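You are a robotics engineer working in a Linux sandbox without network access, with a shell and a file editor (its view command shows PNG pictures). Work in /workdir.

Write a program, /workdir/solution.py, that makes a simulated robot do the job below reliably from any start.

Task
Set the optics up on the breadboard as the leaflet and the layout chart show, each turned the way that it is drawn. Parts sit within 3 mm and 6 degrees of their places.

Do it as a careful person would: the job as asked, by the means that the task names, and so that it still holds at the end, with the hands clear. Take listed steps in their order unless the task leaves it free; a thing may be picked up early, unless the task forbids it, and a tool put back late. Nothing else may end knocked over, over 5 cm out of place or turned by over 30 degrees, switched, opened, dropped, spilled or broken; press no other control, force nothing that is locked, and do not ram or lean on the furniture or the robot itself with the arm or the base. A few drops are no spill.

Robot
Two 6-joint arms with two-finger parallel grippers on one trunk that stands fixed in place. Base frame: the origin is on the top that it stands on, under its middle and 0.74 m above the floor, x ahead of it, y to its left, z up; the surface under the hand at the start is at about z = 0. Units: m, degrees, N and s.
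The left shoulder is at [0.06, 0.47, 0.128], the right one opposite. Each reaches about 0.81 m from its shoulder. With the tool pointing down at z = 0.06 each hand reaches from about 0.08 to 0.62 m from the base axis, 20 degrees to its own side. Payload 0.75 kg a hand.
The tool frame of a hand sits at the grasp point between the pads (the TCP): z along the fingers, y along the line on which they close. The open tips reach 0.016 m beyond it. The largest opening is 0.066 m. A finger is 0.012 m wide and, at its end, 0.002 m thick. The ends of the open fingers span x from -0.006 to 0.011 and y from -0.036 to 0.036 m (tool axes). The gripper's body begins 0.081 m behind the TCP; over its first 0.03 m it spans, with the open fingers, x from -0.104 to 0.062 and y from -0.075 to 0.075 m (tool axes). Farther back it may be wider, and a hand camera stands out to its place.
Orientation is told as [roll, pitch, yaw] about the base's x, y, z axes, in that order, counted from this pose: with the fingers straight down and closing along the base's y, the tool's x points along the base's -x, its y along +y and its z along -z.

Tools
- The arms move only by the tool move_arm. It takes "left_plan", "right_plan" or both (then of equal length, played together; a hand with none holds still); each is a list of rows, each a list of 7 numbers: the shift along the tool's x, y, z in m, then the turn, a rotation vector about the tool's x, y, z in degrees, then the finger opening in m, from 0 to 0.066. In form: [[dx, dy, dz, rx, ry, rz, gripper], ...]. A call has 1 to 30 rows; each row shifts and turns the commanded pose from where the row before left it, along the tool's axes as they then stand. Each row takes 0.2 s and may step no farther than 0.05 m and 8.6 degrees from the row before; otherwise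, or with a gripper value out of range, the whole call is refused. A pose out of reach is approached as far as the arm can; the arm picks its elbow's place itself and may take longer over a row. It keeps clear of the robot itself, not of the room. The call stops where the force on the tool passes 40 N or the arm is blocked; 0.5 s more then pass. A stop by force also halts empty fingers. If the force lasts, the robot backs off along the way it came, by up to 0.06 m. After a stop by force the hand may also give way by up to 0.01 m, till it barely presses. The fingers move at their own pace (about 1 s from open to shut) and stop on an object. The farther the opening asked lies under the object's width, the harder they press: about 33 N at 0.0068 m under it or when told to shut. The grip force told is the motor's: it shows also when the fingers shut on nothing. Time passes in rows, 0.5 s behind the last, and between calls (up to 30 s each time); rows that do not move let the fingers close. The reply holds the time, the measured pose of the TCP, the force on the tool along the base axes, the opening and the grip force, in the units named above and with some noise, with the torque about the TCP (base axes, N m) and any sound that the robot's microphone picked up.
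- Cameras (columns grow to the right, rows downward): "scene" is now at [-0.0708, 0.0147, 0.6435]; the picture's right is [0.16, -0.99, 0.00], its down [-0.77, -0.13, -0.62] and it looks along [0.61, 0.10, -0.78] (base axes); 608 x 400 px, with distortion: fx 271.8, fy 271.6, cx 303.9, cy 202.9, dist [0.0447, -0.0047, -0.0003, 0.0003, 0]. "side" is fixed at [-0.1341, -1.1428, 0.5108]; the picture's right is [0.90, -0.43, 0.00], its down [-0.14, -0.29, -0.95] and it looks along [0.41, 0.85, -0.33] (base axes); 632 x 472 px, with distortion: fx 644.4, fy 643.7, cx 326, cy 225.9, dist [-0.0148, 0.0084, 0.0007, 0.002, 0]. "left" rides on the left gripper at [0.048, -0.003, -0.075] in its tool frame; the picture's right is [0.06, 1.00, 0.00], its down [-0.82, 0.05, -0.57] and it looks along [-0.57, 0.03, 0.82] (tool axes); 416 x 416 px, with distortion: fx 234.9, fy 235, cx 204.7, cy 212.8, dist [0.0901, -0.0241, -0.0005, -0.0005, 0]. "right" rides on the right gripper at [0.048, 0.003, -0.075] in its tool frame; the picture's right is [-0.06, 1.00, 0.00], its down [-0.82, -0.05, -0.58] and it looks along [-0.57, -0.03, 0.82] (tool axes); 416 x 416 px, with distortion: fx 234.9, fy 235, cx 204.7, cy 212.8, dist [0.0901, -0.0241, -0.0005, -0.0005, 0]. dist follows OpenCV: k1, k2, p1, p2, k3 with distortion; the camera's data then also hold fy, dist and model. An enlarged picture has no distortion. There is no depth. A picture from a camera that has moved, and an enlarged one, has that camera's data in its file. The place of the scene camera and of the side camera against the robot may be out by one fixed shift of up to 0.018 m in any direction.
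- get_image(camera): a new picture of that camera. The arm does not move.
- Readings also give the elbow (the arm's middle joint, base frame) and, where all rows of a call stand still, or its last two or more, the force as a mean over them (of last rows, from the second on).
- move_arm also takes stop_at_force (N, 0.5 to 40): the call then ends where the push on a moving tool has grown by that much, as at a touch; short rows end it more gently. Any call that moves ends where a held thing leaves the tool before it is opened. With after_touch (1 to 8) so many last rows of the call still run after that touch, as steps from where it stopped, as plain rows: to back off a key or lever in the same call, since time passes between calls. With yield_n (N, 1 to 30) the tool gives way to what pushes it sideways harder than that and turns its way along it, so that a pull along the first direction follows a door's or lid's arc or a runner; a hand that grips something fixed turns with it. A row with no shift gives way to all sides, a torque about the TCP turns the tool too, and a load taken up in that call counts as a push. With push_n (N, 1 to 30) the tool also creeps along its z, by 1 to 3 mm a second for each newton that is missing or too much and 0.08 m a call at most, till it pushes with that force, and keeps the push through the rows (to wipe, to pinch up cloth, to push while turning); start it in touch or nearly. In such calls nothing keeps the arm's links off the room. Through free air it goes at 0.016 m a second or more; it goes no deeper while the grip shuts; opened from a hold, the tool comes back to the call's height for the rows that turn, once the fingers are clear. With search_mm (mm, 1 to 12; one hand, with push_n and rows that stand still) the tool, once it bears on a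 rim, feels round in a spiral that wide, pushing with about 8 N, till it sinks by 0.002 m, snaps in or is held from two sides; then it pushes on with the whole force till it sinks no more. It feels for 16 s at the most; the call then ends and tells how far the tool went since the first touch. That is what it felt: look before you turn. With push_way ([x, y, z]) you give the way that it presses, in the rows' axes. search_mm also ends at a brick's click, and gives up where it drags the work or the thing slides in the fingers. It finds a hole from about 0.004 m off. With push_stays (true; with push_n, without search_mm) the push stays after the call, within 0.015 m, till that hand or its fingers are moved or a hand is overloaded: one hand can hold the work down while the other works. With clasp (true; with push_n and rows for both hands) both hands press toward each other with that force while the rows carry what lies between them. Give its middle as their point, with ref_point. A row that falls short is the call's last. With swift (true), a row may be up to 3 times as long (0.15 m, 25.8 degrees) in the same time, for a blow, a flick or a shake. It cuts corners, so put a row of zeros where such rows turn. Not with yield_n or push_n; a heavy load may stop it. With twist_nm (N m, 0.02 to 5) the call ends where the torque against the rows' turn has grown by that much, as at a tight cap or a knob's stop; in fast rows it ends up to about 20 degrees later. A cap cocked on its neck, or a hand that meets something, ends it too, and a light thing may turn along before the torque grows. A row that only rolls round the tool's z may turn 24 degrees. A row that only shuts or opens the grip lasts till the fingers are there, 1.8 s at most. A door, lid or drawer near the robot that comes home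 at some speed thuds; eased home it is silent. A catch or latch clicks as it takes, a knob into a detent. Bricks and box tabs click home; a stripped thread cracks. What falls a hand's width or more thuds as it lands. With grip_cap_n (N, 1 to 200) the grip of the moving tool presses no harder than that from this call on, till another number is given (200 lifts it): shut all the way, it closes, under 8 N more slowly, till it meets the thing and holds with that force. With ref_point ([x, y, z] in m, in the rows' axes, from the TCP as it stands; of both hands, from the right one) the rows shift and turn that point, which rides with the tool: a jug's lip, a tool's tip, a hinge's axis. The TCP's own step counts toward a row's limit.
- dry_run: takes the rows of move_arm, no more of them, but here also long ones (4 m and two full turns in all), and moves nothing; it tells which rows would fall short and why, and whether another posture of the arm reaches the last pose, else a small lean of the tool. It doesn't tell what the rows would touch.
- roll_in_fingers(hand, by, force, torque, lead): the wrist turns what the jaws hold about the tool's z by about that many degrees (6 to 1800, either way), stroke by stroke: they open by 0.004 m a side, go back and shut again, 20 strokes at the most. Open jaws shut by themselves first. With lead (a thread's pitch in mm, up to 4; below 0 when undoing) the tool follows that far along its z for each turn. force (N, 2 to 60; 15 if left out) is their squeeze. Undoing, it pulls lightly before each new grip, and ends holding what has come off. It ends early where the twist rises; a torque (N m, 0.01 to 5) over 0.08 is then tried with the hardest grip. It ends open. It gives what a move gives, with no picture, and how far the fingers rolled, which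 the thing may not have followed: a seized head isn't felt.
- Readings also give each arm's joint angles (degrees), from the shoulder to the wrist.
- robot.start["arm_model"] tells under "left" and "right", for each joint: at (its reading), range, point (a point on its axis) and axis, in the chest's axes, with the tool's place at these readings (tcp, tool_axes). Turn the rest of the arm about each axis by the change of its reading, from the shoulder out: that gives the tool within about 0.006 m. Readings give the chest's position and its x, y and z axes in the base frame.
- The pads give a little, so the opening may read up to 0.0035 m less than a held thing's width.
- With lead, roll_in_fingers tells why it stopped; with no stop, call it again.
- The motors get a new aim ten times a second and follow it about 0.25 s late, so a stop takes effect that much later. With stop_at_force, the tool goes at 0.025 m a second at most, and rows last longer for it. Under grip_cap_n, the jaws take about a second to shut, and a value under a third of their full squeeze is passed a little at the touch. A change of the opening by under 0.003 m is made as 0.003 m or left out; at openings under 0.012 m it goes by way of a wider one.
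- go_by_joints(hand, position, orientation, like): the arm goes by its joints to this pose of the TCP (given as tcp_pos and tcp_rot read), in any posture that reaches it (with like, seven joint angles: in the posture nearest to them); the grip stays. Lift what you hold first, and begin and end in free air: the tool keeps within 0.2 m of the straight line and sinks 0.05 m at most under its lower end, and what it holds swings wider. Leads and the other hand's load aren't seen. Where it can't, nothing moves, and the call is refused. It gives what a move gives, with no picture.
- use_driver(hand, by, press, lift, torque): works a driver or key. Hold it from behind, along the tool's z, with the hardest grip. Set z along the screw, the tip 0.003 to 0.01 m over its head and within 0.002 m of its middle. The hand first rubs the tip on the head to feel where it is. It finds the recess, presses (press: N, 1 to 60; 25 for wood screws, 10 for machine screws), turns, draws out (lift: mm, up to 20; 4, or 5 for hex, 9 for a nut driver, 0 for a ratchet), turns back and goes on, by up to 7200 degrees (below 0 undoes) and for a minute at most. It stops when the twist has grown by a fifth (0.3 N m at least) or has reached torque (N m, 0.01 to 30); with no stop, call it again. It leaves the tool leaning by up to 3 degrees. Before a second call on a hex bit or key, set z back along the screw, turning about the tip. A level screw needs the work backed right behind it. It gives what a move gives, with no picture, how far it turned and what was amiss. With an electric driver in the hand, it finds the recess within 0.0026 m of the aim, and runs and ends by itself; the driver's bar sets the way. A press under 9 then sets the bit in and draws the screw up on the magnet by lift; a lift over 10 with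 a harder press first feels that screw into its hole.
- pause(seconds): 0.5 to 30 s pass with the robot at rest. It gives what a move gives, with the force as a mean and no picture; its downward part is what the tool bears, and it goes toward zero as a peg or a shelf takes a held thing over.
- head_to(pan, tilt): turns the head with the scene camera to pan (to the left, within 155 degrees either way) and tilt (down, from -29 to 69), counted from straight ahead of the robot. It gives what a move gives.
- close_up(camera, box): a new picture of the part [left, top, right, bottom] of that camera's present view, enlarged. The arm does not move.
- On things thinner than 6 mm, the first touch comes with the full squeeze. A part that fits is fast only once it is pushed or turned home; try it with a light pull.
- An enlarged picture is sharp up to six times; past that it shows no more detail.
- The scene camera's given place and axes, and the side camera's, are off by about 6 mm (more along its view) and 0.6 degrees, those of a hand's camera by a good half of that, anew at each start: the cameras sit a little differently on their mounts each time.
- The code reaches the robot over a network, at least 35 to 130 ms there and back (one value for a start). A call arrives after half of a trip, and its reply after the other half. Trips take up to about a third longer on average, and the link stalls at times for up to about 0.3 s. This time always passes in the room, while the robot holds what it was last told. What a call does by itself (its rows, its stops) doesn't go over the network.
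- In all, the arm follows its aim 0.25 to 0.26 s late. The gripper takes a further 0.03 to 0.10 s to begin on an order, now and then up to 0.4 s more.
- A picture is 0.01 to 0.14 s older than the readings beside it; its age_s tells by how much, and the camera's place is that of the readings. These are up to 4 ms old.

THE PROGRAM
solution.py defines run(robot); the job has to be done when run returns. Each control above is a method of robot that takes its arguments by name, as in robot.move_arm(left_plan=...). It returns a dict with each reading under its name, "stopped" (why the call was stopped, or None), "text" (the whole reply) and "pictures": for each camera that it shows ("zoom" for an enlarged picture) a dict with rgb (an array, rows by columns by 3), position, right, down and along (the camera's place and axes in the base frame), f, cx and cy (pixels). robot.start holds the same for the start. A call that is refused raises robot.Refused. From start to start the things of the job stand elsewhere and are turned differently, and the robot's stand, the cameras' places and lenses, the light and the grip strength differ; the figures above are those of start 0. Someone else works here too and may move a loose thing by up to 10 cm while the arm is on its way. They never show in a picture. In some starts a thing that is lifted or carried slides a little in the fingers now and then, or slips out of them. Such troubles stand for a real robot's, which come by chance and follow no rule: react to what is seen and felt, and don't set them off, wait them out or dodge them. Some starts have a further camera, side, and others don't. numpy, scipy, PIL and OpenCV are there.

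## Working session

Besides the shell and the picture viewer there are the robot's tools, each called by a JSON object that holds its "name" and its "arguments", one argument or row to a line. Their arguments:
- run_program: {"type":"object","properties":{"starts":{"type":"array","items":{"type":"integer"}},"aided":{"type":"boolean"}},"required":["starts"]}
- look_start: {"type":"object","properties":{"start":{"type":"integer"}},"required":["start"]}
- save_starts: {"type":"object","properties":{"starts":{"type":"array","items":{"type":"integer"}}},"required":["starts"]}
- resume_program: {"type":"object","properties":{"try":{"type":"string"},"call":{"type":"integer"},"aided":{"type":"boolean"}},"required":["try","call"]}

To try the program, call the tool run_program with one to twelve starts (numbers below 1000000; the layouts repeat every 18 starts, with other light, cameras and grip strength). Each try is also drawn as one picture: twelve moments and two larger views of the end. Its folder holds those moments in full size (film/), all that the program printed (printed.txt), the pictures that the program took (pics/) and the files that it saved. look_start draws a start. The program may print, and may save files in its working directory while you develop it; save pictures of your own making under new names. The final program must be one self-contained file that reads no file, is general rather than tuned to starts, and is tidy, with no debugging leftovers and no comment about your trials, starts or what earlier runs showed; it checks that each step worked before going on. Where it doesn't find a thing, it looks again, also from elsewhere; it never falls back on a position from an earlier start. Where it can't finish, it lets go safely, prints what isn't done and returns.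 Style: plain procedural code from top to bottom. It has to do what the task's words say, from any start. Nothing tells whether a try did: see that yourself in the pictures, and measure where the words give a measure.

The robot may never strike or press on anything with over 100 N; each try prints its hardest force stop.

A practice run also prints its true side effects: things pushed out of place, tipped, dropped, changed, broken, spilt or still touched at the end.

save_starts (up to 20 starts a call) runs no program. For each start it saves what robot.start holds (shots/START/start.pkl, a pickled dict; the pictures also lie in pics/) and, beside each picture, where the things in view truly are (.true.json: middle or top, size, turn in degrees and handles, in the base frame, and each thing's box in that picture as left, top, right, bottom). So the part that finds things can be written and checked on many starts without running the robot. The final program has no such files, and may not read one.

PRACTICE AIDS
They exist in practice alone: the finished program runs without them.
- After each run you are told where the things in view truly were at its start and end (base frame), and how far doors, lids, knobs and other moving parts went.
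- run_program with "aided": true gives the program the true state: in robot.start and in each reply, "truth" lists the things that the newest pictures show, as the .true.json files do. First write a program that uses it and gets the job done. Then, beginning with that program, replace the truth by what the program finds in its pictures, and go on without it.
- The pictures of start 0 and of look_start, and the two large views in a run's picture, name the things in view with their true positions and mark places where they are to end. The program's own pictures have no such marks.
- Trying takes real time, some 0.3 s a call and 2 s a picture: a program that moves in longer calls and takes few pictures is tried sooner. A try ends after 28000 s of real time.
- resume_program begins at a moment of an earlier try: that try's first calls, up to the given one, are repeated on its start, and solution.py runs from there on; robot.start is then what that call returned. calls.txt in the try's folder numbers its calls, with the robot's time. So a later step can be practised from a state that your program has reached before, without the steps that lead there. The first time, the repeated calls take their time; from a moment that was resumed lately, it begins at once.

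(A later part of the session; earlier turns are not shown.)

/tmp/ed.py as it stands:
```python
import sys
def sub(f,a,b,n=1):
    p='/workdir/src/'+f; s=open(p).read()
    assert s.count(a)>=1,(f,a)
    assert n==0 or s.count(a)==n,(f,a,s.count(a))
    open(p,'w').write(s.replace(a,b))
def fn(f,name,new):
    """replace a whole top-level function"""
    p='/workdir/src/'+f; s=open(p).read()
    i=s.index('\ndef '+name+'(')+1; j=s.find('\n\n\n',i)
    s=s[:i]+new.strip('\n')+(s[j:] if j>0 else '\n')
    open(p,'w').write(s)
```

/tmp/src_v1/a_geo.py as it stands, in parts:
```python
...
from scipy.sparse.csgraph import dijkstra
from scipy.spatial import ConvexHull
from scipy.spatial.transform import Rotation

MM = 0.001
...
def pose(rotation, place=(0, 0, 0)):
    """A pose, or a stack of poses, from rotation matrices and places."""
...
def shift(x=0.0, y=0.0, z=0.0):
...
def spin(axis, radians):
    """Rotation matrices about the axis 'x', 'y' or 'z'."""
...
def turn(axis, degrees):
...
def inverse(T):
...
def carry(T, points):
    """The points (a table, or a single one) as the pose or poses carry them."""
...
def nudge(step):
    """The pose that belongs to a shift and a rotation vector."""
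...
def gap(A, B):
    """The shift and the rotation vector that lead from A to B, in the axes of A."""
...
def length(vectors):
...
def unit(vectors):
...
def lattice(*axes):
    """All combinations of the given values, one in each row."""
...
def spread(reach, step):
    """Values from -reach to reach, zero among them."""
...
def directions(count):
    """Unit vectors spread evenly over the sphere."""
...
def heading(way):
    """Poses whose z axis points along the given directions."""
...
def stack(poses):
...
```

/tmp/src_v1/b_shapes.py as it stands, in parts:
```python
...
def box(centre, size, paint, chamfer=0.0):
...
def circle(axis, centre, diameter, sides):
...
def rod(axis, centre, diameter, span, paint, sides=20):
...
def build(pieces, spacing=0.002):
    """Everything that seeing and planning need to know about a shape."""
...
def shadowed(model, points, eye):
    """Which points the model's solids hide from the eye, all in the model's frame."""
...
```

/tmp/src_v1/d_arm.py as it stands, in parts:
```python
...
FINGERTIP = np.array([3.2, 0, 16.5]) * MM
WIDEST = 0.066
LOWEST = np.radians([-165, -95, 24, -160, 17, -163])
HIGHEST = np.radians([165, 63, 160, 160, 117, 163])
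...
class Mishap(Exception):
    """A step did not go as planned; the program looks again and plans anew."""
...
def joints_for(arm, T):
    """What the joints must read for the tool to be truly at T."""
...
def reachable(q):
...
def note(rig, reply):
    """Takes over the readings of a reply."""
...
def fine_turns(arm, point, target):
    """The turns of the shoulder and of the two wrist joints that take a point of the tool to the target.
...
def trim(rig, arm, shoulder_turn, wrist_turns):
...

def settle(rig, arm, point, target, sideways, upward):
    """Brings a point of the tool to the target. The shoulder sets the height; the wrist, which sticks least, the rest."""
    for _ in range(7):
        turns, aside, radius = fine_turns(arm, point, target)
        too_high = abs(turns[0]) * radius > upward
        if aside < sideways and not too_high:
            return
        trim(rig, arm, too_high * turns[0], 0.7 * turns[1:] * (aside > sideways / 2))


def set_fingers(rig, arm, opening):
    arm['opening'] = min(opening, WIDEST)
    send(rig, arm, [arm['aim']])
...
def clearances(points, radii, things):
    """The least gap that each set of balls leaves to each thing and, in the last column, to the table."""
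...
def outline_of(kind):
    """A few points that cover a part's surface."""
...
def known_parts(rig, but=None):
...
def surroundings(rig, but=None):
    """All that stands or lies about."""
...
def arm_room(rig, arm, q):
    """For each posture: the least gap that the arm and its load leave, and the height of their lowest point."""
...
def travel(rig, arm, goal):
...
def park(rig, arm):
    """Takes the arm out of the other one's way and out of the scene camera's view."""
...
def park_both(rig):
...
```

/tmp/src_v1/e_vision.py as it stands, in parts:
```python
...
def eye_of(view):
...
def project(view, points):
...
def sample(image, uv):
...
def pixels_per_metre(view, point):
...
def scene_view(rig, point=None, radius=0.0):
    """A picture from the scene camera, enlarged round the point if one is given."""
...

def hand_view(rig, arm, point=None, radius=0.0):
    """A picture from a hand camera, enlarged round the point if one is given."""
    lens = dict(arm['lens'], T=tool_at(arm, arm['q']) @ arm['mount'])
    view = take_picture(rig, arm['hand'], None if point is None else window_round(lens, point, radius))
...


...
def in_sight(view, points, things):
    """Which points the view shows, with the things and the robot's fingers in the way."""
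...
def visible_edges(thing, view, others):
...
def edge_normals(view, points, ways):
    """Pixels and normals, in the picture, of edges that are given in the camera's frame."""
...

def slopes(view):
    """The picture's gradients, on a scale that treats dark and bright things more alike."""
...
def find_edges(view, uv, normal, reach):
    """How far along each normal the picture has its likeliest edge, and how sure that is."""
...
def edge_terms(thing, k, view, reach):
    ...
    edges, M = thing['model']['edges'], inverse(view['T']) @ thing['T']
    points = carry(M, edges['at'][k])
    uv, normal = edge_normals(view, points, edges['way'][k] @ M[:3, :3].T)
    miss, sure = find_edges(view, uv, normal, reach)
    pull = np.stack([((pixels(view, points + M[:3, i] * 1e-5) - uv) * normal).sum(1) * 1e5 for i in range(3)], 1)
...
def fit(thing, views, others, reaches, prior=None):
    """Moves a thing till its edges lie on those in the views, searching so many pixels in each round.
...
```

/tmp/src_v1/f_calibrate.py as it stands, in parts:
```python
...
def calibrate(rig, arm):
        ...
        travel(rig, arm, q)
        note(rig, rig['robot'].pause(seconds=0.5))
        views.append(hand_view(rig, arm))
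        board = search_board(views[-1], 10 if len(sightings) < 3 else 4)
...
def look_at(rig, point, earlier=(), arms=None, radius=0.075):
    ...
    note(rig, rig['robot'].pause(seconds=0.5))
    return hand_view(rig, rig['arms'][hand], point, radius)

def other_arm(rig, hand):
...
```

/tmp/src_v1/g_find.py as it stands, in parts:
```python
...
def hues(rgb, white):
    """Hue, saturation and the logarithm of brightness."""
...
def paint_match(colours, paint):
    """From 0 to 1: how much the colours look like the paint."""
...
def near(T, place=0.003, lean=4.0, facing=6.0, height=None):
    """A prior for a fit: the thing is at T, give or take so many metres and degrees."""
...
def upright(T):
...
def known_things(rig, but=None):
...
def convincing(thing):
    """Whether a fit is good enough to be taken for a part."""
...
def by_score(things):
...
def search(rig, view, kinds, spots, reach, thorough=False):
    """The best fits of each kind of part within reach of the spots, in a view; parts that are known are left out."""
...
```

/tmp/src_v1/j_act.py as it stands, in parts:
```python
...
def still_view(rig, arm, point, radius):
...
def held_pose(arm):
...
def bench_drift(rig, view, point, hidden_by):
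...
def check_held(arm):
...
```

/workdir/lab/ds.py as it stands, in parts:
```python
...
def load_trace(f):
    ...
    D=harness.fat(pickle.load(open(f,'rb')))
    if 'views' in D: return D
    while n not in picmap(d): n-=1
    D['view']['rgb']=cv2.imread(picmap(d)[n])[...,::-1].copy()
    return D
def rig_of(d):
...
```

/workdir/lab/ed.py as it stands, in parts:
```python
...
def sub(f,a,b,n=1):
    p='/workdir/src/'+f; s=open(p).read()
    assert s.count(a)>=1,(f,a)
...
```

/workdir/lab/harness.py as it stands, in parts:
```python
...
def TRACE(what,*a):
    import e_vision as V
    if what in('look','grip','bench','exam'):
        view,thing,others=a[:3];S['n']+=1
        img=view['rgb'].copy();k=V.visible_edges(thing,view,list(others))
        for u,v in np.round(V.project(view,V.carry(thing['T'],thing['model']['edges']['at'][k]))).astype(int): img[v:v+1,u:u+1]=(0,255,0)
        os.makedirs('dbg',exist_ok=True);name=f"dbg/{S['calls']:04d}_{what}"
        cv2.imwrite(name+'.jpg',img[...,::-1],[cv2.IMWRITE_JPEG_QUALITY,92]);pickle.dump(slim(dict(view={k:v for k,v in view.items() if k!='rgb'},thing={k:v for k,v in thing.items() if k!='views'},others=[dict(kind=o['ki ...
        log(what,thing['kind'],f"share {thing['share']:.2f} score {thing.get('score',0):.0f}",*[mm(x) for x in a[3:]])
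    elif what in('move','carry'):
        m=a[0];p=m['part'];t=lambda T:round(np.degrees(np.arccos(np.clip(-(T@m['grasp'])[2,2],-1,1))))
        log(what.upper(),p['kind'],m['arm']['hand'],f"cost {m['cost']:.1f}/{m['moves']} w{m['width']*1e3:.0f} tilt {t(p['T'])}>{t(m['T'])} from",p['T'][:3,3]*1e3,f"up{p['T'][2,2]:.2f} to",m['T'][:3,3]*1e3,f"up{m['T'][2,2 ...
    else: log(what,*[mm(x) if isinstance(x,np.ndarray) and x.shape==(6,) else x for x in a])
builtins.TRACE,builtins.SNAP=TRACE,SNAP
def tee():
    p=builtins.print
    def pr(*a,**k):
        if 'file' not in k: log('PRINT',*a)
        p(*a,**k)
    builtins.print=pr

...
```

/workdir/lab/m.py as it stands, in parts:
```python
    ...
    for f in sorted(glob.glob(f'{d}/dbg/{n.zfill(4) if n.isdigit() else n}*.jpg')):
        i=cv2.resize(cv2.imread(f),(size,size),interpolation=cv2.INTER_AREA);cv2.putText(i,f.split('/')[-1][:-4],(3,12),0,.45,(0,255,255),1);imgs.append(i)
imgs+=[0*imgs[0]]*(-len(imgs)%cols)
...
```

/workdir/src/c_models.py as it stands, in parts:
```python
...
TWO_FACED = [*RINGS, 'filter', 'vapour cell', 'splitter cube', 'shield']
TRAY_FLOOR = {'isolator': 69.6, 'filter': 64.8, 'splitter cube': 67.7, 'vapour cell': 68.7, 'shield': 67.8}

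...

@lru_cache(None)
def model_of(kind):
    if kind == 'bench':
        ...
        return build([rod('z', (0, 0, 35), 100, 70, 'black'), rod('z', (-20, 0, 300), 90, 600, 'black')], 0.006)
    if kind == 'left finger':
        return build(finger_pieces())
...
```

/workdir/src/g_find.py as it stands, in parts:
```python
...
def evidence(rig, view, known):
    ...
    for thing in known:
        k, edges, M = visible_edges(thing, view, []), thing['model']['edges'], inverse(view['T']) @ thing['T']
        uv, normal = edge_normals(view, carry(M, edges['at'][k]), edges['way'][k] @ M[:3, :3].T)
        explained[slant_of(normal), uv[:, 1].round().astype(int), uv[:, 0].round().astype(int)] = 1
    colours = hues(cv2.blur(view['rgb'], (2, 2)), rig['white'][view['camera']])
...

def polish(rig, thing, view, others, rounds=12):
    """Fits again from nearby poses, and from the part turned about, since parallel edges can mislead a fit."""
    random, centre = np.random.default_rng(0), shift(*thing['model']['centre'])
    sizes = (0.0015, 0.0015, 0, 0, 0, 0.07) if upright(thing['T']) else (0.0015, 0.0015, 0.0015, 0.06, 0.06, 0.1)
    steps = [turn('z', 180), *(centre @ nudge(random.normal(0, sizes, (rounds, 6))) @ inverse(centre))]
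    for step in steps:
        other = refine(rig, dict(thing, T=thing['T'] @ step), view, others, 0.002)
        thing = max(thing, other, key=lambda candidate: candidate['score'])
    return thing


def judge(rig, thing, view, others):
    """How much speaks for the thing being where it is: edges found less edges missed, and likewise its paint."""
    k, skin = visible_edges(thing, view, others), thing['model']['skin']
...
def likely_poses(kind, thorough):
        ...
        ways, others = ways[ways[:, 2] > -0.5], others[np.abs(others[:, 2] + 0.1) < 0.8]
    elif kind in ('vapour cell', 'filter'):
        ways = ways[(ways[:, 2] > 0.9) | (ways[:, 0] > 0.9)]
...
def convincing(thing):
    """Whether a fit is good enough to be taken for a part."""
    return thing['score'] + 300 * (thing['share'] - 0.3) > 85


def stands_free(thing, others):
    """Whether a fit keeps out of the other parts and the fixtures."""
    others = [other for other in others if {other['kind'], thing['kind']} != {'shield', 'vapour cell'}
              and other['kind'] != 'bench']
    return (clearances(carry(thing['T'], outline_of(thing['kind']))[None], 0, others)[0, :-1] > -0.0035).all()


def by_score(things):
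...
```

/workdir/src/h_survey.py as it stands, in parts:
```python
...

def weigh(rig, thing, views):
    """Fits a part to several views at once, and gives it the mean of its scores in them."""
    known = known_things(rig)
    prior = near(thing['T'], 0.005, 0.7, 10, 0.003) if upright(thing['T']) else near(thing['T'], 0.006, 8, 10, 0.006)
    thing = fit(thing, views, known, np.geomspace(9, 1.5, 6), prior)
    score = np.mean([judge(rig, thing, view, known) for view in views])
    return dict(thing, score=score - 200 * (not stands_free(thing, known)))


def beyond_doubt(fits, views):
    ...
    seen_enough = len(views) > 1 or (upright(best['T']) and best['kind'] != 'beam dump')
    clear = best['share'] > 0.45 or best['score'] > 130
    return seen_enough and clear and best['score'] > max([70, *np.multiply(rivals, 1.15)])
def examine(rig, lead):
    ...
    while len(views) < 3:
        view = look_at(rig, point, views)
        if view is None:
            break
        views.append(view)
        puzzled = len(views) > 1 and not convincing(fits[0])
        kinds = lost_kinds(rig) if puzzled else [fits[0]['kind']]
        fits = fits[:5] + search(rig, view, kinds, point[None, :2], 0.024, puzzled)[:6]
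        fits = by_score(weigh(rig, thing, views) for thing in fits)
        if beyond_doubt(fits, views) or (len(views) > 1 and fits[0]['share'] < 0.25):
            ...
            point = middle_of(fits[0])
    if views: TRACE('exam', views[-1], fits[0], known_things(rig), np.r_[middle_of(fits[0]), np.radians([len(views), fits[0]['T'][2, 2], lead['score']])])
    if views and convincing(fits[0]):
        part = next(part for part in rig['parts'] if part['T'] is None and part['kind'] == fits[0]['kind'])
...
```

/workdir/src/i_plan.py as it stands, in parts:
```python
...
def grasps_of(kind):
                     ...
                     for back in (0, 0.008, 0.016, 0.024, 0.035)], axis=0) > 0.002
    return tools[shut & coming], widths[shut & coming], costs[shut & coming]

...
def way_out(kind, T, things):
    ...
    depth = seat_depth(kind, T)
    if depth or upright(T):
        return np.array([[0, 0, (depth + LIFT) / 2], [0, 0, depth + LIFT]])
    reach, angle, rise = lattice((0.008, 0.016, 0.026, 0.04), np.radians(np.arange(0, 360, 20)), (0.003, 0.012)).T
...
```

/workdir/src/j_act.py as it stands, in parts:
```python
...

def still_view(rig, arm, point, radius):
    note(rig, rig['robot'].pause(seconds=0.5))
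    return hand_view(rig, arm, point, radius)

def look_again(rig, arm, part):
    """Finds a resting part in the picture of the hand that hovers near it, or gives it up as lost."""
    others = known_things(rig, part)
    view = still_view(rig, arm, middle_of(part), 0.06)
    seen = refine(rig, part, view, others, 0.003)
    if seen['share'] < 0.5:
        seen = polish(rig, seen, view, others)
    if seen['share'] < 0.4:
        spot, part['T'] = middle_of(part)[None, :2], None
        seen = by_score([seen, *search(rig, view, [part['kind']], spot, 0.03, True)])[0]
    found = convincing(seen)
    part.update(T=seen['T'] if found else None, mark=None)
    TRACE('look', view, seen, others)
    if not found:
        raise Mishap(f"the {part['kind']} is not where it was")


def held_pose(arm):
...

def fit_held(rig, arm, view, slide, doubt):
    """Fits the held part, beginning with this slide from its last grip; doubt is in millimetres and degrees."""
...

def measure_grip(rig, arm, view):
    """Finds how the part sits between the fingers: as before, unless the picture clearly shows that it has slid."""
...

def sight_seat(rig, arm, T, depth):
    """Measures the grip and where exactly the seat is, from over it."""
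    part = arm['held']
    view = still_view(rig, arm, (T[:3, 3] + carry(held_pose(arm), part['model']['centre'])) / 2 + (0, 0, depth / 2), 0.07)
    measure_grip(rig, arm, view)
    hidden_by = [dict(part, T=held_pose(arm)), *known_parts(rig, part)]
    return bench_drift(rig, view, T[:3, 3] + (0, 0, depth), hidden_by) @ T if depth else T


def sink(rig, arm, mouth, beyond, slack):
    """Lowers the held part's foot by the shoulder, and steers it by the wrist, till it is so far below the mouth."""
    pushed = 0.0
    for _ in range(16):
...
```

View /tmp/m.png

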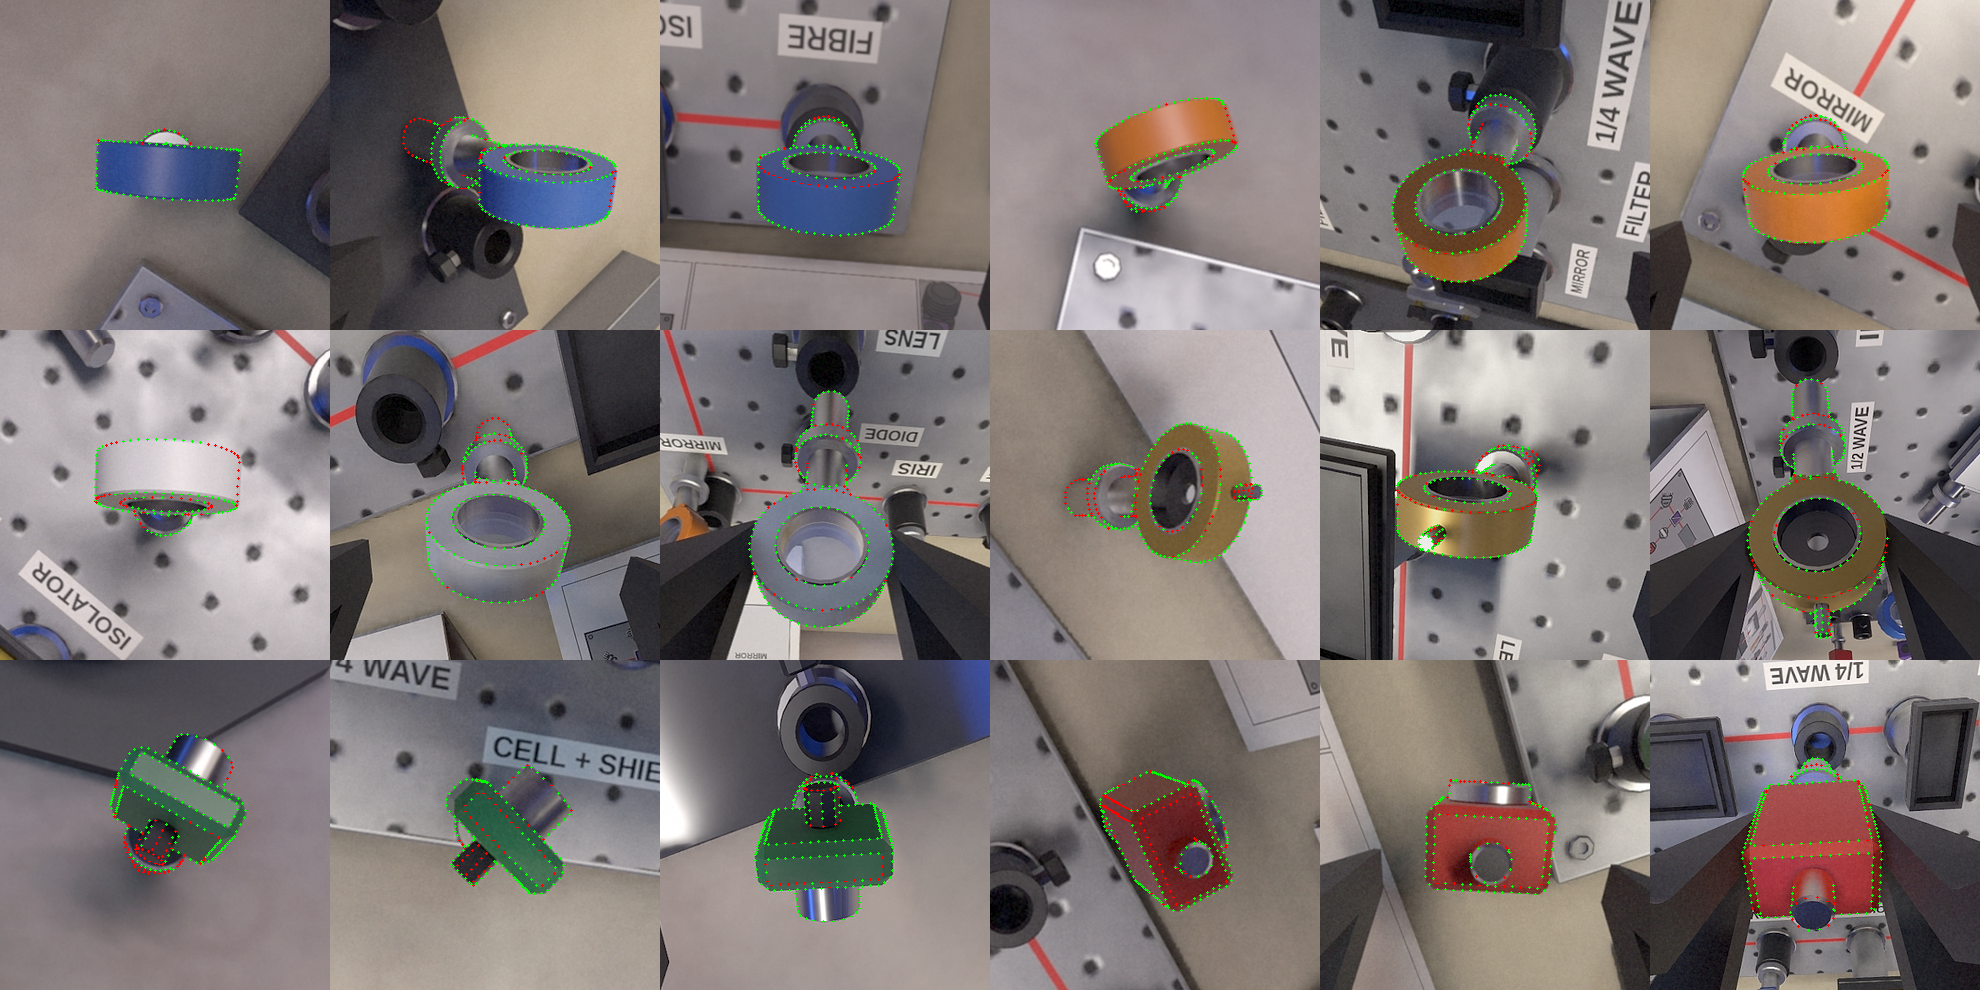

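```bash
cd /workdir/lab; export OMP_NUM_THREADS=1 OPENBLAS_NUM_THREADS=1; cat > /tmp/e.py <<'E'
from ed import *
sub('a_geo.py',"from scipy.spatial import ConvexHull\n","from scipy.spatial import ConvexHull\nfrom scipy.spatial.distance import cdist\n")
# --- models
sub('c_models.py',"""    if kind == 'left finger':""","""    if kind == 'palm':
        return build([box((0, 0, -91), (64, 150, 20), 'black'), box((-70, 0, -123), (74, 46, 50), 'black'),
                      box((51, 0, -82), (24, 24, 26), 'black'), rod('z', (0, 0, -170), 84, 140, 'black')], 0.008)
    if kind == 'left finger':""")
sub('c_models.py','''@lru_cache(None)
def resting_ways(kind):''','''def righted(kind, T):
    """Of the poses in which a part with four like sides looks the same, the one that is most nearly upright."""
    centre = shift(*model_of(kind)['centre'])
    poses = T @ centre @ turn('x', np.arange(0, 360 if kind in FOUR_SIDED else 1, 90)) @ inverse(centre)
    return poses[poses[:, 2, 2].argmax()]


@lru_cache(None)
def resting_ways(kind):''')
sub('c_models.py',"TRAY_FLOOR = {","FOUR_SIDED = ['filter', 'vapour cell']\nTRAY_FLOOR = {")
# --- vision helpers
sub('e_vision.py','''def slopes(view):''','''def edge_pixels(thing, k, view):
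    """Pixels and normals, in the picture, of a thing's edge points k."""
    edges, M = thing['model']['edges'], inverse(view['T']) @ thing['T']
    return edge_normals(view, carry(M, edges['at'][k]), edges['way'][k] @ M[:3, :3].T)


def slopes(view):''')
sub('e_vision.py',"""    points = carry(M, edges['at'][k])
    uv, normal = edge_normals(view, points, edges['way'][k] @ M[:3, :3].T)
    miss, sure""","""    points, (uv, normal) = carry(M, edges['at'][k]), edge_pixels(thing, k, view)
    miss, sure""")
f='g_find.py'
sub(f,"""        k, edges, M = visible_edges(thing, view, []), thing['model']['edges'], inverse(view['T']) @ thing['T']
        uv, normal = edge_normals(view, carry(M, edges['at'][k]), edges['way'][k] @ M[:3, :3].T)
""","""        uv, normal = edge_pixels(thing, visible_edges(thing, view, []), view)
""")
sub(f,"elif kind in ('vapour cell', 'filter'):","elif kind in FOUR_SIDED:")
fn(f,'refine','''
def shown_edges(thing, view, others, tolerance):
    """A thing's visible edge points, each with its place and slant in the picture, its length and whether it shows."""
    k, edges = visible_edges(thing, view, others), thing['model']['edges']
    if not len(k):
        return np.zeros((0, 3)), np.zeros((0, 4)), np.zeros(0), np.zeros(0)
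    points, (uv, normal) = carry(thing['T'], edges['at'][k]), edge_pixels(thing, k, view)
    reach = max(1.0, tolerance * pixels_per_metre(view, points.mean(0)))
    miss, sure = find_edges(view, uv, normal, reach)
    lengths = edges['weight'][k] * length(np.cross(edges['way'][k] @ thing['T'][:3, :3].T, unit(points - eye_of(view))))
    slant = np.c_[normal[:, 0] ** 2 - normal[:, 1] ** 2, 2 * normal[:, 0] * normal[:, 1]]
    return points, np.c_[uv, slant], lengths, sure * (np.abs(miss) < reach)


def paint_score(rig, thing, view, others):
    skin, ray = thing['model']['skin'], unit(carry(inverse(thing['T']), eye_of(view)) - thing['model']['centre'])
    j = np.flatnonzero(skin['normal'] @ ray > 0.2)
    j = j[in_sight(view, carry(thing['T'], skin['at'][j] + MM * ray), [thing, *others])]
    if not len(j):
        return 0.0
    rgb = sample(view['rgb'], project(view, carry(thing['T'], skin['at'][j]))[None])
    colours, area = hues(rgb, rig['white'][view['camera']]), skin['weight'] * (skin['normal'][j] @ ray)
    return min(60, sum(PAINTS[paint][-1] * (area * (skin['paint'][j] == paint)) @ (paint_match(colours, paint)[0] - 0.5)
                       for paint in PAINTS if paint in skin['paint'][j]) / 6)


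def judge(rig, thing, view, others):
    """Scores a thing by the edges that show, less those that don't, and by its paint; also tells what share shows.

    Edges that the bench has anyway tell nothing, and those of the bench that it ought to hide speak against it.
    """
    if 'bench' not in view:
        view['bench'] = shown_edges(rig['fixtures'][0], view, [], 0.001)
    _, spots, lengths, shows = shown_edges(thing, view, others, 0.0005)
    scale = pixels_per_metre(view, middle_of(thing))
    close = length(view['bench'][1][:, :2] - project(view, middle_of(thing))) < 1.2 * thing['model']['radius'] * scale
    behind, bench_spots, bench_lengths, bench_shows = [column[close] for column in view['bench']]
    units = np.repeat((1 / scale, 0.003), 2)
    same = cdist(spots * units, bench_spots * units) < 0.0018
    back, new = inverse(thing['T']), lengths * ~same.any(1)
    covered = shadowed(thing['model'], carry(back, behind), carry(back, eye_of(view))) & ~same.any(0)
    through = max(0, (bench_lengths * covered) @ (bench_shows - 0.35))
    return dict(thing, score=new @ (shows - 0.3) - through + paint_score(rig, thing, view, others),
                share=new @ shows / (new.sum() + 20))


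def judge_resting(rig, thing, views, others):
    """Scores a resting part in several views; one that has tipped over needs more to speak for it."""
    verdicts = [judge(rig, thing, view, others) for view in views]
    score, share = np.mean([(verdict['score'], verdict['share']) for verdict in verdicts], axis=0)
    usual = thing['kind'] == 'mirror' or upright(thing['T'])
    return dict(thing, share=share, score=score if usual else score - 0.15 * abs(score) - 10)


def refine(rig, thing, view, others, reach=0.004):
    """Fits a resting part in one view, and scores it."""
    T = righted(thing['kind'], thing['T'])
    reaches = np.geomspace(max(2, reach * pixels_per_metre(view, middle_of(thing))), 1.5, 6)
    prior = near(T, 0.005, 0.5, 10, 0.002) if upright(T) else near(T, 0.006, 8, 10, 0.004)
    return judge_resting(rig, fit(dict(thing, T=T), [view], others, reaches, prior), [view], others)
''')
s=open('/workdir/src/'+f).read();i=s.rindex('\ndef judge(');j=s.index('\n\n\n',i);open('/workdir/src/'+f,'w').write(s[:i]+s[j+2:])
sub(f,"""    steps = [turn('z', 180), *(centre @ nudge(random.normal(0, sizes, (rounds, 6))) @ inverse(centre))]
    for step in steps:
""","""    steps = random.normal(0, sizes, (rounds + 1, 6))
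    steps[0] = (0, 0, 0, 0, 0, np.pi / 2 if thing['kind'] == 'splitter cube' else np.pi)
    for step in [pose(nudge(steps[0])[:3, :3]), *(centre @ nudge(steps[1:]) @ inverse(centre))]:
""")
fn(f,'polish','''
def polish(rig, thing, view, others, rounds=12):
    """Fits again from the part turned about and from nearby poses, since parallel edges can mislead a fit."""
    random, centre = np.random.default_rng(0), shift(*thing['model']['centre'])
    sizes = (0.0015, 0.0015, 0, 0, 0, 0.07) if upright(thing['T']) else (0.0015, 0.0015, 0.0015, 0.06, 0.06, 0.1)
    steps = [turn('z', 90 if thing['kind'] == 'splitter cube' else 180)]
    for step in steps + [centre @ nudge(random.normal(0, sizes)) @ inverse(centre) for _ in range(rounds)]:
        other = refine(rig, dict(thing, T=thing['T'] @ step), view, others, 0.002)
        thing = max(thing, other, key=lambda candidate: candidate['score'])
    return thing
''')
sub(f,"300 * (thing['share'] - 0.3) > 85","300 * (thing['share'] - 0.3) > 90")
fn(f,'stands_free','''
def stands_free(thing, others):
    """Whether a fit keeps out of the table and the other things. The bench's model lacks the holders' bores."""
    others = [other for other in others if {other['kind'], thing['kind']} != {'shield', 'vapour cell'}]
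    room = clearances(carry(thing['T'], outline_of(thing['kind']))[None], 0, others)[0]
    return (room > [-0.0105 if other['kind'] == 'bench' else -0.0035 for other in others] + [-0.006]).all()
''')
f='h_survey.py'
fn(f,'weigh','''
def weigh(rig, thing, views):
    """Fits a part to several views at once, and scores it."""
    known = known_things(rig)
    prior = near(thing['T'], 0.005, 0.7, 10, 0.003) if upright(thing['T']) else near(thing['T'], 0.006, 8, 10, 0.006)
    thing = judge_resting(rig, fit(thing, views, known, np.geomspace(9, 1.5, 6), prior), views, known)
    return dict(thing, score=thing['score'] - 200 * (not stands_free(thing, known)))
''')
sub(f,"clear = best['share'] > 0.45 or best['score'] > 130","clear = best['share'] > 0.55 or best['score'] > 140")
sub(f,"""        view = look_at(rig, point, views)
        if view is None:
            break
        views.append(view)
""","""        view = look_at(rig, point, views)
        if view is None and any(earlier['camera'] == 'scene' for earlier in views):
            break
        if view is None:
            park_both(rig)
            view = scene_view(rig, point, 0.075)
        views.append(view)
""")
sub(f,"    if views: TRACE(","    TRACE(")
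sub(f,"    if views and convincing(fits[0]):","    if convincing(fits[0]):")
f='f_calibrate.py'
fn(f,'look_at','''
def look_at(rig, point, earlier=(), radius=0.075):
    """Brings a hand camera over the point, from another side than the earlier views had, and takes a picture."""
    way, roll = directions(120), np.arange(0, 360, 30)
    way = way[way[:, 2] > 0.65]
    novelty = np.min([length(way - unit(eye_of(view) - point)) for view in earlier] + [np.full(len(way), 0.6)], 0)
    probes = point + 0.015 * directions(14) + (0, 0, 0.005)
    things = [thing for thing in surroundings(rig) if length(middle_of(thing) - point) > 0.03]
    choices = []
    for away, toll in ((0.24, 0), (0.32, 1)):
        cameras = shift(*(point + away * way).T) @ heading(-way)
        open_view = [in_sight(dict(rig['lens'], T=T), probes, things).mean() for T in cameras]
        cameras = stack(cameras[:, None] @ turn('z', roll) @ turn('x', -8))
        merit = np.repeat(4 * novelty + 3 * np.array(open_view) + way[:, 2] - toll, len(roll))
        for hand, arm in rig['arms'].items():
            q = joints_for(arm, cameras @ inverse(arm['mount']))
            k = np.flatnonzero(reachable(q))
            room, height = arm_room(rig, arm, q[k])
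            effort = 0.3 * np.abs(q - arm['q']).max(1) + arm['parked']
            choices += [(merit[i] - effort[i], hand, tuple(q[i])) for i in k[(room > 0.025) & (height > 0.115)]]
    if not choices:
        return None
    _, hand, q = max(choices)
    park(rig, other_arm(rig, hand))
    travel(rig, rig['arms'][hand], np.array(q))
    return still_view(rig, rig['arms'][hand], point, radius)
''')
sub(f,"""        note(rig, rig['robot'].pause(seconds=0.5))
        views.append(hand_view(rig, arm))""","""        views.append(hand_view(rig, arm))""")
sub(f,"return still_view(rig, rig['arms'][hand]","return hand_view(rig, rig['arms'][hand]")
sub('e_vision.py','''    """A picture from a hand camera, enlarged round the point if one is given."""
''','''    """A picture from a hand camera, once the arm is at rest, enlarged round the point if one is given."""
    note(rig, rig['robot'].pause(seconds=0.5))
''')
f='j_act.py'
s=open('/workdir/src/'+f).read();i=s.index('\ndef still_view(');j=s.index('\n\n\n',i);open('/workdir/src/'+f,'w').write((s[:i]+s[j+2:]).replace('still_view','hand_view'))
fn(f,'look_again','''
def look_again(rig, arm, part):
    """Finds a resting part in the picture of the hand that hovers near it, or gives it up as lost."""
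    others = known_things(rig, part)
    view = hand_view(rig, arm, middle_of(part), 0.06)
    seen = refine(rig, part, view, others, 0.003)
    seen = polish(rig, seen, view, others, 12 if seen['share'] < 0.6 else 0)
    if seen['share'] < 0.45:
        spot, part['T'] = middle_of(part)[None, :2], None
        fits = search(rig, view, [part['kind']], spot, 0.03, True)
        seen = by_score([seen, *[thing for thing in fits if stands_free(thing, others)]])[0]
    found = convincing(seen)
    part.update(T=seen['T'] if found else None, mark=None)
    TRACE('look', view, seen, others)
    if not found:
        raise Mishap(f"the {part['kind']} is not where it was")
''')
fn(f,'fit_held','''
def fit_held(rig, arm, views, slide, doubt):
    """Fits the held part, beginning with this slide from its last grip; doubt is in millimetres and degrees."""
    grip = shift(*FINGERTIP) @ nudge(np.array(slide, float)) @ shift(*-FINGERTIP) @ arm['grip']
    from_tips = np.kron(np.eye(2), grip[:3, :3])
    from_tips[:3, 3:] = np.cross(np.eye(3), FINGERTIP - grip[:3, 3]).T @ grip[:3, :3]
    stiffness = from_tips.T @ np.diag(4 / (doubt * np.r_[[MM] * 3, np.radians([1] * 3)]) ** 2) @ from_tips
    T = views[0]['tool'] @ grip
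    reaches = np.geomspace(0.002 * pixels_per_metre(views[0], carry(views[0]['tool'], FINGERTIP)), 1.7, 9)
    thing = fit(dict(arm['held'], T=T), views, [], reaches, (T, stiffness))
    verdicts = [judge(rig, thing, view, []) for view in views]
    return dict(verdicts[0], score=sum(verdict['score'] for verdict in verdicts))
''')
fn(f,'measure_grip','''
def measure_grip(rig, arm, views):
    """Finds how the part sits between the fingers: as before, unless the pictures clearly show that it has slid."""
    check_held(arm)
    loose, roll = np.array([3, 1, 3, 4, 8, 4]), arm['grip'][:3, 0]
    steady = fit_held(rig, arm, views, [0] * 6, np.full(6, 0.4))
    turns = lattice(spread(0.09, 0.09), spread(0.18, 0.09)) if len(views) > 1 else np.zeros((1, 2))
    slid = by_score(fit_held(rig, arm, views, [0, 0, 0, *(a * roll + (0, b, 0))], loose) for a, b in turns)[0]
    if slid['share'] < 0.8 * arm['clearest']:
        slides = lattice((-0.004, 0, 0.004), (0,), (-0.001, 0.004), (0,), spread(0.36, 0.18), (0,))
        slid = by_score([slid, *[fit_held(rig, arm, views, slide, loose) for slide in slides]])[0]
    seen = slid if slid['score'] > steady['score'] + 5 else steady
    TRACE('grip', views, seen, [], gap(arm['grip'], inverse(views[0]['tool']) @ seen['T']), gap(seen['T'], slid['T']), round(slid['score'] - steady['score']))
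    if seen['share'] > 0.25:
        arm.update(grip=inverse(views[0]['tool']) @ seen['T'], clearest=max(seen['share'], 0.55))
''')
sub(f,"measure_grip(rig, arm, hand_view(rig, arm, carry(held_pose(arm), part['model']['centre']), 0.055))","measure_grip(rig, arm, [hand_view(rig, arm, carry(held_pose(arm), part['model']['centre']), 0.055)])")
fn(f,'sight_seat','''
def sight_seat(rig, arm, T, depth):
    """Measures where exactly the seat is, from over it, and the grip, with the hand camera and the scene camera."""
    part, mouth = dict(arm['held'], T=held_pose(arm)), T[:3, 3] + (0, 0, depth)
    view = hand_view(rig, arm, (middle_of(part) + mouth) / 2, 0.07)
    drift = bench_drift(rig, view, mouth, [part, *known_parts(rig, arm['held'])]) if depth else np.eye(4)
    afar = scene_view(rig, middle_of(part), 0.06)
    screens = [*view['screens'], body('palm', view['tool']), *known_things(rig, arm['held'])]
    TRACE('afar', afar, mouth, screens, part)
    measure_grip(rig, arm, [view, dict(afar, T=drift @ afar['T'], screens=screens)])
    return drift @ T
''')
fn('d_arm.py','settle','''
def settle(rig, arm, point, target, sideways, upward):
    """Brings a point of the tool to the target: the shoulder sets the height, the wrist, which sticks least, the rest."""
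    pushed = 0.0
    for _ in range(7):
        turns, aside, radius = fine_turns(arm, point, target)
        too_high = abs(turns[0]) * radius > upward
        pushed += too_high * turns[0] * radius
        if (aside < sideways and not too_high) or pushed > 0.015:
            return
        trim(rig, arm, too_high * turns[0], 0.7 * turns[1:] * (aside > sideways / 2))
''')
E
PYTHONPATH=. python /tmp/e.py
python - <<'E'
s=open('harness.py').read()
a=s.index("    if what in('look','grip','bench','exam'):");b=s.index("    elif what in('move','carry'):")
s=s[:a]+'''    if what in('look','grip','bench','exam'):
        views,thing,others=a[:3];S['n']+=1;views=views if isinstance(views,list) else [views];imgs=[]
        for view in views:
            img=view['rgb'].copy();k=V.visible_edges(thing,view,list(others))
            for u,v in np.round(V.project(view,V.carry(thing['T'],thing['model']['edges']['at'][k]))).astype(int): img[v:v+1,u:u+1]=(0,255,0)
            imgs.append(img)
        h=max(i.shape[0] for i in imgs);img=np.hstack([np.pad(i,((0,h-i.shape[0]),(0,0),(0,0))) for i in imgs])
        os.makedirs('dbg',exist_ok=True);name=f"dbg/{S['calls']:04d}_{what}"
        cv2.imwrite(name+'.jpg',img[...,::-1],[cv2.IMWRITE_JPEG_QUALITY,92])
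        pack=lambda view:{**{k:v for k,v in view.items() if k not in('rgb','bench','covered')},'png':cv2.imencode('.png',view['rgb'])[1],'screens':[dict(kind=o['kind'],T=o['T']) for o in view['screens']]}
        pickle.dump(slim(dict(views=[pack(v) for v in views],thing={k:v for k,v in thing.items() if k!='views'},others=[dict(kind=o['kind'],T=o['T']) for o in others],extra=list(a[3:]))),open(name+'.pkl','wb'))
        log(what,thing['kind'],f"share {thing['share']:.2f} score {thing.get('score',0):.0f}",*[mm(x) if np.ndim(x) else x for x in a[3:]])
    elif what=='afar':
        view,mouth,screens,part=a;hid=[s for s in screens if s['kind']!='bench']+[part]
        about=np.eye(6);about[:3,3:]=np.cross(np.eye(3),mouth).T
        st=about.T@np.diag(4/np.r_[.002,.002,.001,np.radians([.2]*3)]**2)@about
        b=V.fit(V.body('bench',np.eye(4)),[view],hid,np.geomspace(5,1.5,6),(np.eye(4),st));log('afar',f"{b['share']:.2f}",(V.carry(b['T'],mouth)-mouth)*1e3)
'''+s[b:]
open('harness.py','w').write(s)
s=open('ds.py').read()
s=s.replace("    if 'views' in D: return D\n","    if 'views' in D:\n        for v in D['views']: v['rgb']=cv2.imdecode(v['png'],1)\n        D['view']=D['views'][0];return D\n")
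open('ds.py','w').write(s)
s=open('m.py').read()
s=s.replace("i=cv2.resize(cv2.imread(f),(size,size),interpolation=cv2.INTER_AREA);cv2.putText(i,f.split('/')[-1][:-4],(3,12),0,.45,(0,255,255),1);imgs.append(i)",
"""J=cv2.imread(f);h,w=J.shape[:2]
        for part in ([J] if w<1.6*h else [J[:,:h],J[:400,h+104:h+504]]):
            i=cv2.resize(part,(size,size),interpolation=cv2.INTER_AREA);cv2.putText(i,f.split('/')[-1][:-4],(3,12),0,.45,(0,255,255),1);imgs.append(i)""")
open('m.py','w').write(s)
E
grep -n "def clearances" -A14 ../src/d_arm.py | head -3; python -c "
import sys; sys.path.insert(0,'/workdir/src'); import j_act"; python - <<'E'
import cv2,glob
for f in sorted(glob.glob('/workdir/runs/022_start*/pics/000_*.png')): print(f[-30:],cv2.imread(f).shape)
E
```

```text
231:def clearances(points, radii, things):
232-    """The least gap that each set of balls leaves to each thing and, in the last column, to the table."""
233-    room = np.full((len(points), len(things) + 1), FAR)
s/022_start0/pics/000_left.png (416, 416, 3)
/022_start0/pics/000_right.png (416, 416, 3)
/022_start0/pics/000_scene.png (400, 608, 3)
s/022_start0/pics/000_side.png (472, 632, 3)
s/022_start1/pics/000_left.png (416, 416, 3)
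/022_start1/pics/000_right.png (416, 416, 3)
/022_start1/pics/000_scene.png (400, 608, 3)
s/022_start1/pics/000_side.png (472, 632, 3)
s/022_start2/pics/000_left.png (416, 416, 3)
/022_start2/pics/000_right.png (416, 416, 3)
/022_start2/pics/000_scene.png (400, 608, 3)
s/022_start2/pics/000_side.png (472, 632, 3)
s/022_start3/pics/000_left.png (416, 416, 3)
/022_start3/pics/000_right.png (416, 416, 3)
/022_start3/pics/000_scene.png (400, 608, 3)
s/022_start3/pics/000_side.png (472, 632, 3)
s/022_start4/pics/000_left.png (416, 416, 3)
/022_start4/pics/000_right.png (416, 416, 3)
/022_start4/pics/000_scene.png (400, 608, 3)
s/022_start4/pics/000_side.png (472, 632, 3)
s/022_start5/pics/000_left.png (416, 416, 3)
/022_start5/pics/000_right.png (416, 416, 3)
/022_start5/pics/000_scene.png (400, 608, 3)
s/022_start5/pics/000_side.png (472, 632, 3)
```

```bash
cd /workdir/lab; export OMP_NUM_THREADS=1 OPENBLAS_NUM_THREADS=1; cat > p2.py <<'E'
"""monte carlo: a dropped part anywhere"""
from p1 import *
import copy
def scene(seed):
    r=np.random.default_rng(seed);s=int(r.integers(10))
    if s not in C: C[s]=setup(s)
    rig=dict(C[s]);rig['parts']=[dict(p) for p in rig['parts']];rig['tries']=Counter();k=int(r.integers(len(GOALS)))
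    for a in rig['arms'].values(): a.update(jams=0)
    for g in GOALS[:k]: next(p for p in rig['parts'] if p['kind']==g['kind'] and not installed(p))['T']=g['T']
    goal=GOALS[k];part=next(p for p in rig['parts'] if p['kind']==goal['kind'] and not installed(p))
    for p in rig['parts']:
        if p is not part and not installed(p) and not stands_free(p,known_parts(rig,p)): p['T']=None
    for p in rig['parts']:
        if p is not part and p['kind']==goal['kind'] and not installed(p): p['T']=None
    ways=resting_ways(part['kind']);ways=ways[1:][ways[1:,2]>-.5] if part['kind'] in POSTED else ways
    while True:
        share=r.random();xy=share*goal['T'][:2,3]+(1-share)*part['T'][:2,3]+r.normal(0,.04,2)
        T=shift(*xy)@rested(part['kind'],ways[[r.integers(len(ways))]],np.array([r.uniform(0,360)]))[0]
        T=righted(part['kind'],T);pts=carry(T,outline_of(part['kind']));h=plate_height(pts)
        if np.ptp(h)>0: continue
        T=shift(z=h[0])@T
        if clearances(carry(shift(z=.002)@T,outline_of(part['kind']))[None],0,surroundings(rig,part)).min()>0.0005: break
    part['T']=T;return s,rig,goal,part
C={}
def trial(seed):
    s,rig,goal,part=scene(seed);T0=part['T'];log=[];t=time.time()
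    for n in range(8):
        if in_place(part,goal): break
        try: m=next_move(rig,goal)
        except Mishap as e: log.append('FAIL '+str(e)[-22:]);break
        log.append(f"{'' if m['part'] is part else m['part']['kind'][:4]+':'}{m['arm']['hand'][0]}{m['cost']:.0f}");m['part']['T']=m['T']
    ok=in_place(part,goal)
    if not ok or len(log)>3: print(seed,s,goal['kind'][:6],'at',(middle_of(dict(part,T=T0))*1e3).round(),'up',T0[2,:3].round(1),' '.join(log),'OK' if ok else '***',f'{time.time()-t:.0f}s',flush=True)
    return ok
if __name__=='__main__':
    a,b=map(int,sys.argv[1:3]);R=[trial(i) for i in range(a,b)];print('ok',sum(R),'of',len(R))
E
(time python p2.py 0 70 > /tmp/a.txt 2>&1) 2>&1 | grep real & (python p2.py 70 140 > /tmp/b.txt 2>&1); wait; cat /tmp/a.txt /tmp/b.txt
```

```text
real	4m15.547s
4 7 shield at [-13.  15.  33.] up [0. 1. 0.] FAIL way to move the shield *** 1s
7 9 filter at [-44.  47.  31.] up [0. 0. 1.] FAIL way to move the filter *** 1s
8 7 lens at [49. 51. 27.] up [0.  1.  0.2] mirr:r8 FAIL o way to move the lens *** 4s
13 8 beam d at [ -51. -138.   26.] up [-1.   0.   0.2] FAIL  to move the beam dump *** 1s
18 8 photod at [ 69. 293.  24.] up [-0.5 -0.8  0. ] FAIL to move the photodiode *** 1s
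20 8 lens at [-10. -19.  27.] up [ 0.  -1.   0.2] FAIL o way to move the lens *** 1s
22 7 photod at [  68. -141.   28.] up [0. 1. 0.] FAIL to move the photodiode *** 1s
30 1 fibre  at [-99. -15.  26.] up [0.8 0.6 0.1] FAIL e the fibre collimator *** 0s
35 1 photod at [-182.  444.   12.] up [1. 0. 0.] FAIL to move the photodiode *** 1s
47 0 vapour at [  17. -141.   32.] up [0.  0.7 0.7] mirr:r2 lens:r2 lens:r2 r8 l3 OK 10s
48 1 photod at [-99. 431.  15.] up [ 0. -1.  0.] FAIL to move the photodiode *** 1s
49 0 photod at [-66. -70.  28.] up [ 0. -1.  0.] FAIL to move the photodiode *** 1s
54 3 fibre  at [ -30. -111.   26.] up [0.8 0.6 0.1] FAIL e the fibre collimator *** 0s
58 5 lens at [-77. -92.  27.] up [ 0.  -1.   0.2] FAIL o way to move the lens *** 1s
65 1 iris at [ -45. -315.   23.] up [ 0.  -1.   0.2] FAIL o way to move the iris *** 1s
69 0 quarte at [  63. -167.   27.] up [0.  1.  0.2] FAIL the quarter-wave plate *** 1s
ok 55 of 70
70 6 photod at [ 30. -21.  28.] up [-0.5 -0.8  0. ] FAIL to move the photodiode *** 1s
76 5 beam d at [ -93. -150.   26.] up [-0.4  0.9  0.2] FAIL  to move the beam dump *** 1s
93 9 shield at [-16.  12.  33.] up [0. 1. 0.] FAIL way to move the shield *** 1s
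94 0 fibre  at [ 56. 124.  26.] up [ 0.8 -0.6  0.1] FAIL e the fibre collimator *** 1s
109 5 quarte at [-8. 12. 27.] up [ 0.  -1.   0.2] FAIL the quarter-wave plate *** 1s
112 1 half-w at [-28. 310.  22.] up [0.  1.  0.2] mirr:l6 mirr:l2 mirr:l2 mirr:l2 mirr:l2 mirr:l2 mirr:l2 mirr:l2 *** 14s
121 2 filter at [-49. -57.  31.] up [0. 0. 1.] FAIL way to move the filter *** 1s
122 8 beam d at [  99. -117.   25.] up [0.  1.  0.1] phot:r2 mirr:r2 r9 l4 OK 27s
129 5 photod at [ 98. 393.  16.] up [-0.5 -0.8  0. ] mirr:r7 iris:l2 mirr:r8 l4 OK 6s
ok 63 of 70
```

```bash
cd /workdir/lab; export OMP_NUM_THREADS=1 OPENBLAS_NUM_THREADS=1; cat > /tmp/e.py <<'E'
from ed import *
f='i_plan.py'
fn(f,'pinches','''
def head_pinches(kind):
    X, Y, Z = np.eye(3)
    slanted = [(degrees, spin('x', np.radians(degrees)) @ Y) for degrees in (0, 22, -22, 45, -45)]
    if kind in RINGS:
        return [((x, 0, 62), line, 37.1, abs(x) / 12 + abs(degrees) / 90)
                for x in (0, 3, -3) for degrees, line in slanted] + [((0, y, 62), X, 11.8, 2) for y in (-15, 15)]
    if kind == 'beam dump':
        return [((-1, 0, 62), line, 30.8, abs(degrees) / 90) for degrees, line in slanted] + [
            ((0.5, 0, 62), X, 32.7, 0.7)]
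    if kind == 'fibre collimator':
        return [((0, 0, z), Y, 34, 0) for z in (62, 68)] + [((0, y, 74), X, 12, 0.8) for y in (-12, 12)]
    if kind == 'photodiode':
        return [((x, 0, z), Y, 30, (x != -2) / 5) for x in (-2, -6, 2) for z in (62, 70)] + [
            ((-2, y, 77), X, 20, 0.6) for y in (-9, 0, 9)]
    return [((-10, 0, z), Y, 38, abs(z - 66) / 30) for z in (56, 64, 72)] + [
        pinch for side in (1, -1) for pinch in (((-6.35, -side * 14, 62 + side * 13), X, 16.5, 0.7),
                                                ((-11.5, side * 12, 62 + side * 12), X, 27.5, 1.2),
                                                ((-10, side * 14, 62), Z, 40, 0.5))]


def pinches(kind):
    """Where a part may be pinched: the middle between the pads, the line of closing, the width, and a cost."""
    if kind in POSTED:
        lines = spin('z', np.radians(np.arange(0, 180, 30)))[..., 0]
        return head_pinches(kind) + [((0, 0, z), line, 12.4, cost) for z, cost in ((34, 1), (11, 3)) for line in lines]
    if kind == 'vapour cell':
        lines = spin('x', np.radians(np.arange(0, 180, 30)))[..., 1]
        return [((x, 0, 14), line, 24.9, abs(x) / 15 + abs(line[1] * line[2])) for x in (0, 18, -18) for line in lines]
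    size = {'isolator': (46, 26, 26), 'splitter cube': (30, 30, 30), 'filter': (16, 36, 36),
            'shield': (82.8, 40.6, 32.6)}[kind]
    costs, axes = {'isolator': (1, 0, 0), 'filter': (0.6, 0, 0)}.get(kind, (0, 0, 0)), np.eye(3)
    return [((0, 0, size[2] / 2) + share * size[j] * axes[j], axes[i], size[i], costs[i] + (j == 0) / 9 + extra)
            for share, extra in ((0.22, 0), (-0.22, 0), (0.4, 1.5), (-0.4, 1.5))
            for i in range(3) for j in range(3) if j != i and size[i] < 55]
''')
sub(f,"""    return tools[shut & coming], widths[shut & coming], costs[shut & coming]""","""    tools, widths, costs = tools[shut & coming], widths[shut & coming], costs[shut & coming]
    if kind in POSTED:
        foot = circle('z', (0, 0, 4), 14, 8) * MM
        costs += [0.6 * shadowed(model_of(kind), foot, eye).all() for eye in carry(tools, HAND_CAMERA)]
    return tools, widths, costs""")
sub('d_arm.py',"WIDEST = 0.066\n","HAND_CAMERA = np.array([48, 0, -75]) * MM\nWIDEST = 0.066\n")
sub(f,"""    if depth or upright(T):
        return""","""    if depth or (kind in POSTED and upright(T)):
        return""")
E
PYTHONPATH=. python /tmp/e.py; cat > /tmp/t.py <<'E'
import sys; sys.path.insert(0,'/workdir/lab')
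from p2 import *
print([(k[:5],len(grasps_of(k)[0])) for k in NAMES.values()])
for i in map(int,sys.argv[1:]): trial(i)
E
python /tmp/t.py 4 7 8 13 18 20 22 30 35 48 49 > /tmp/a.txt 2>&1 & python /tmp/t.py 54 58 65 69 70 76 93 94 109 112 121 > /tmp/b.txt 2>&1; wait; cat /tmp/a.txt /tmp/b.txt
```

```text
[('fibre', 636), ('half-', 1738), ('iris', 1715), ('mirro', 955), ('quart', 1738), ('lens', 1738), ('photo', 988), ('beam ', 856), ('isola', 2304), ('split', 2304), ('vapou', 1040), ('shiel', 1536), ('filte', 2304)]
4 7 shield at [-13.  15.  33.] up [0. 1. 0.] FAIL way to move the shield *** 1s
13 8 beam d at [ -51. -138.   26.] up [-1.   0.   0.2] FAIL  to move the beam dump *** 1s
30 1 fibre  at [-99. -15.  26.] up [0.8 0.6 0.1] FAIL e the fibre collimator *** 1s
49 0 photod at [-66. -70.  28.] up [ 0. -1.  0.] FAIL to move the photodiode *** 1s
[('fibre', 636), ('half-', 1738), ('iris', 1715), ('mirro', 955), ('quart', 1738), ('lens', 1738), ('photo', 988), ('beam ', 856), ('isola', 2304), ('split', 2304), ('vapou', 1040), ('shiel', 1536), ('filte', 2304)]
54 3 fibre  at [ -30. -111.   26.] up [0.8 0.6 0.1] FAIL e the fibre collimator *** 1s
58 5 lens at [-77. -92.  27.] up [ 0.  -1.   0.2] FAIL o way to move the lens *** 2s
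93 9 shield at [-16.  12.  33.] up [0. 1. 0.] FAIL way to move the shield *** 1s
121 2 filter at [-49. -57.  31.] up [0. 0. 1.] FAIL way to move the filter *** 2s
```

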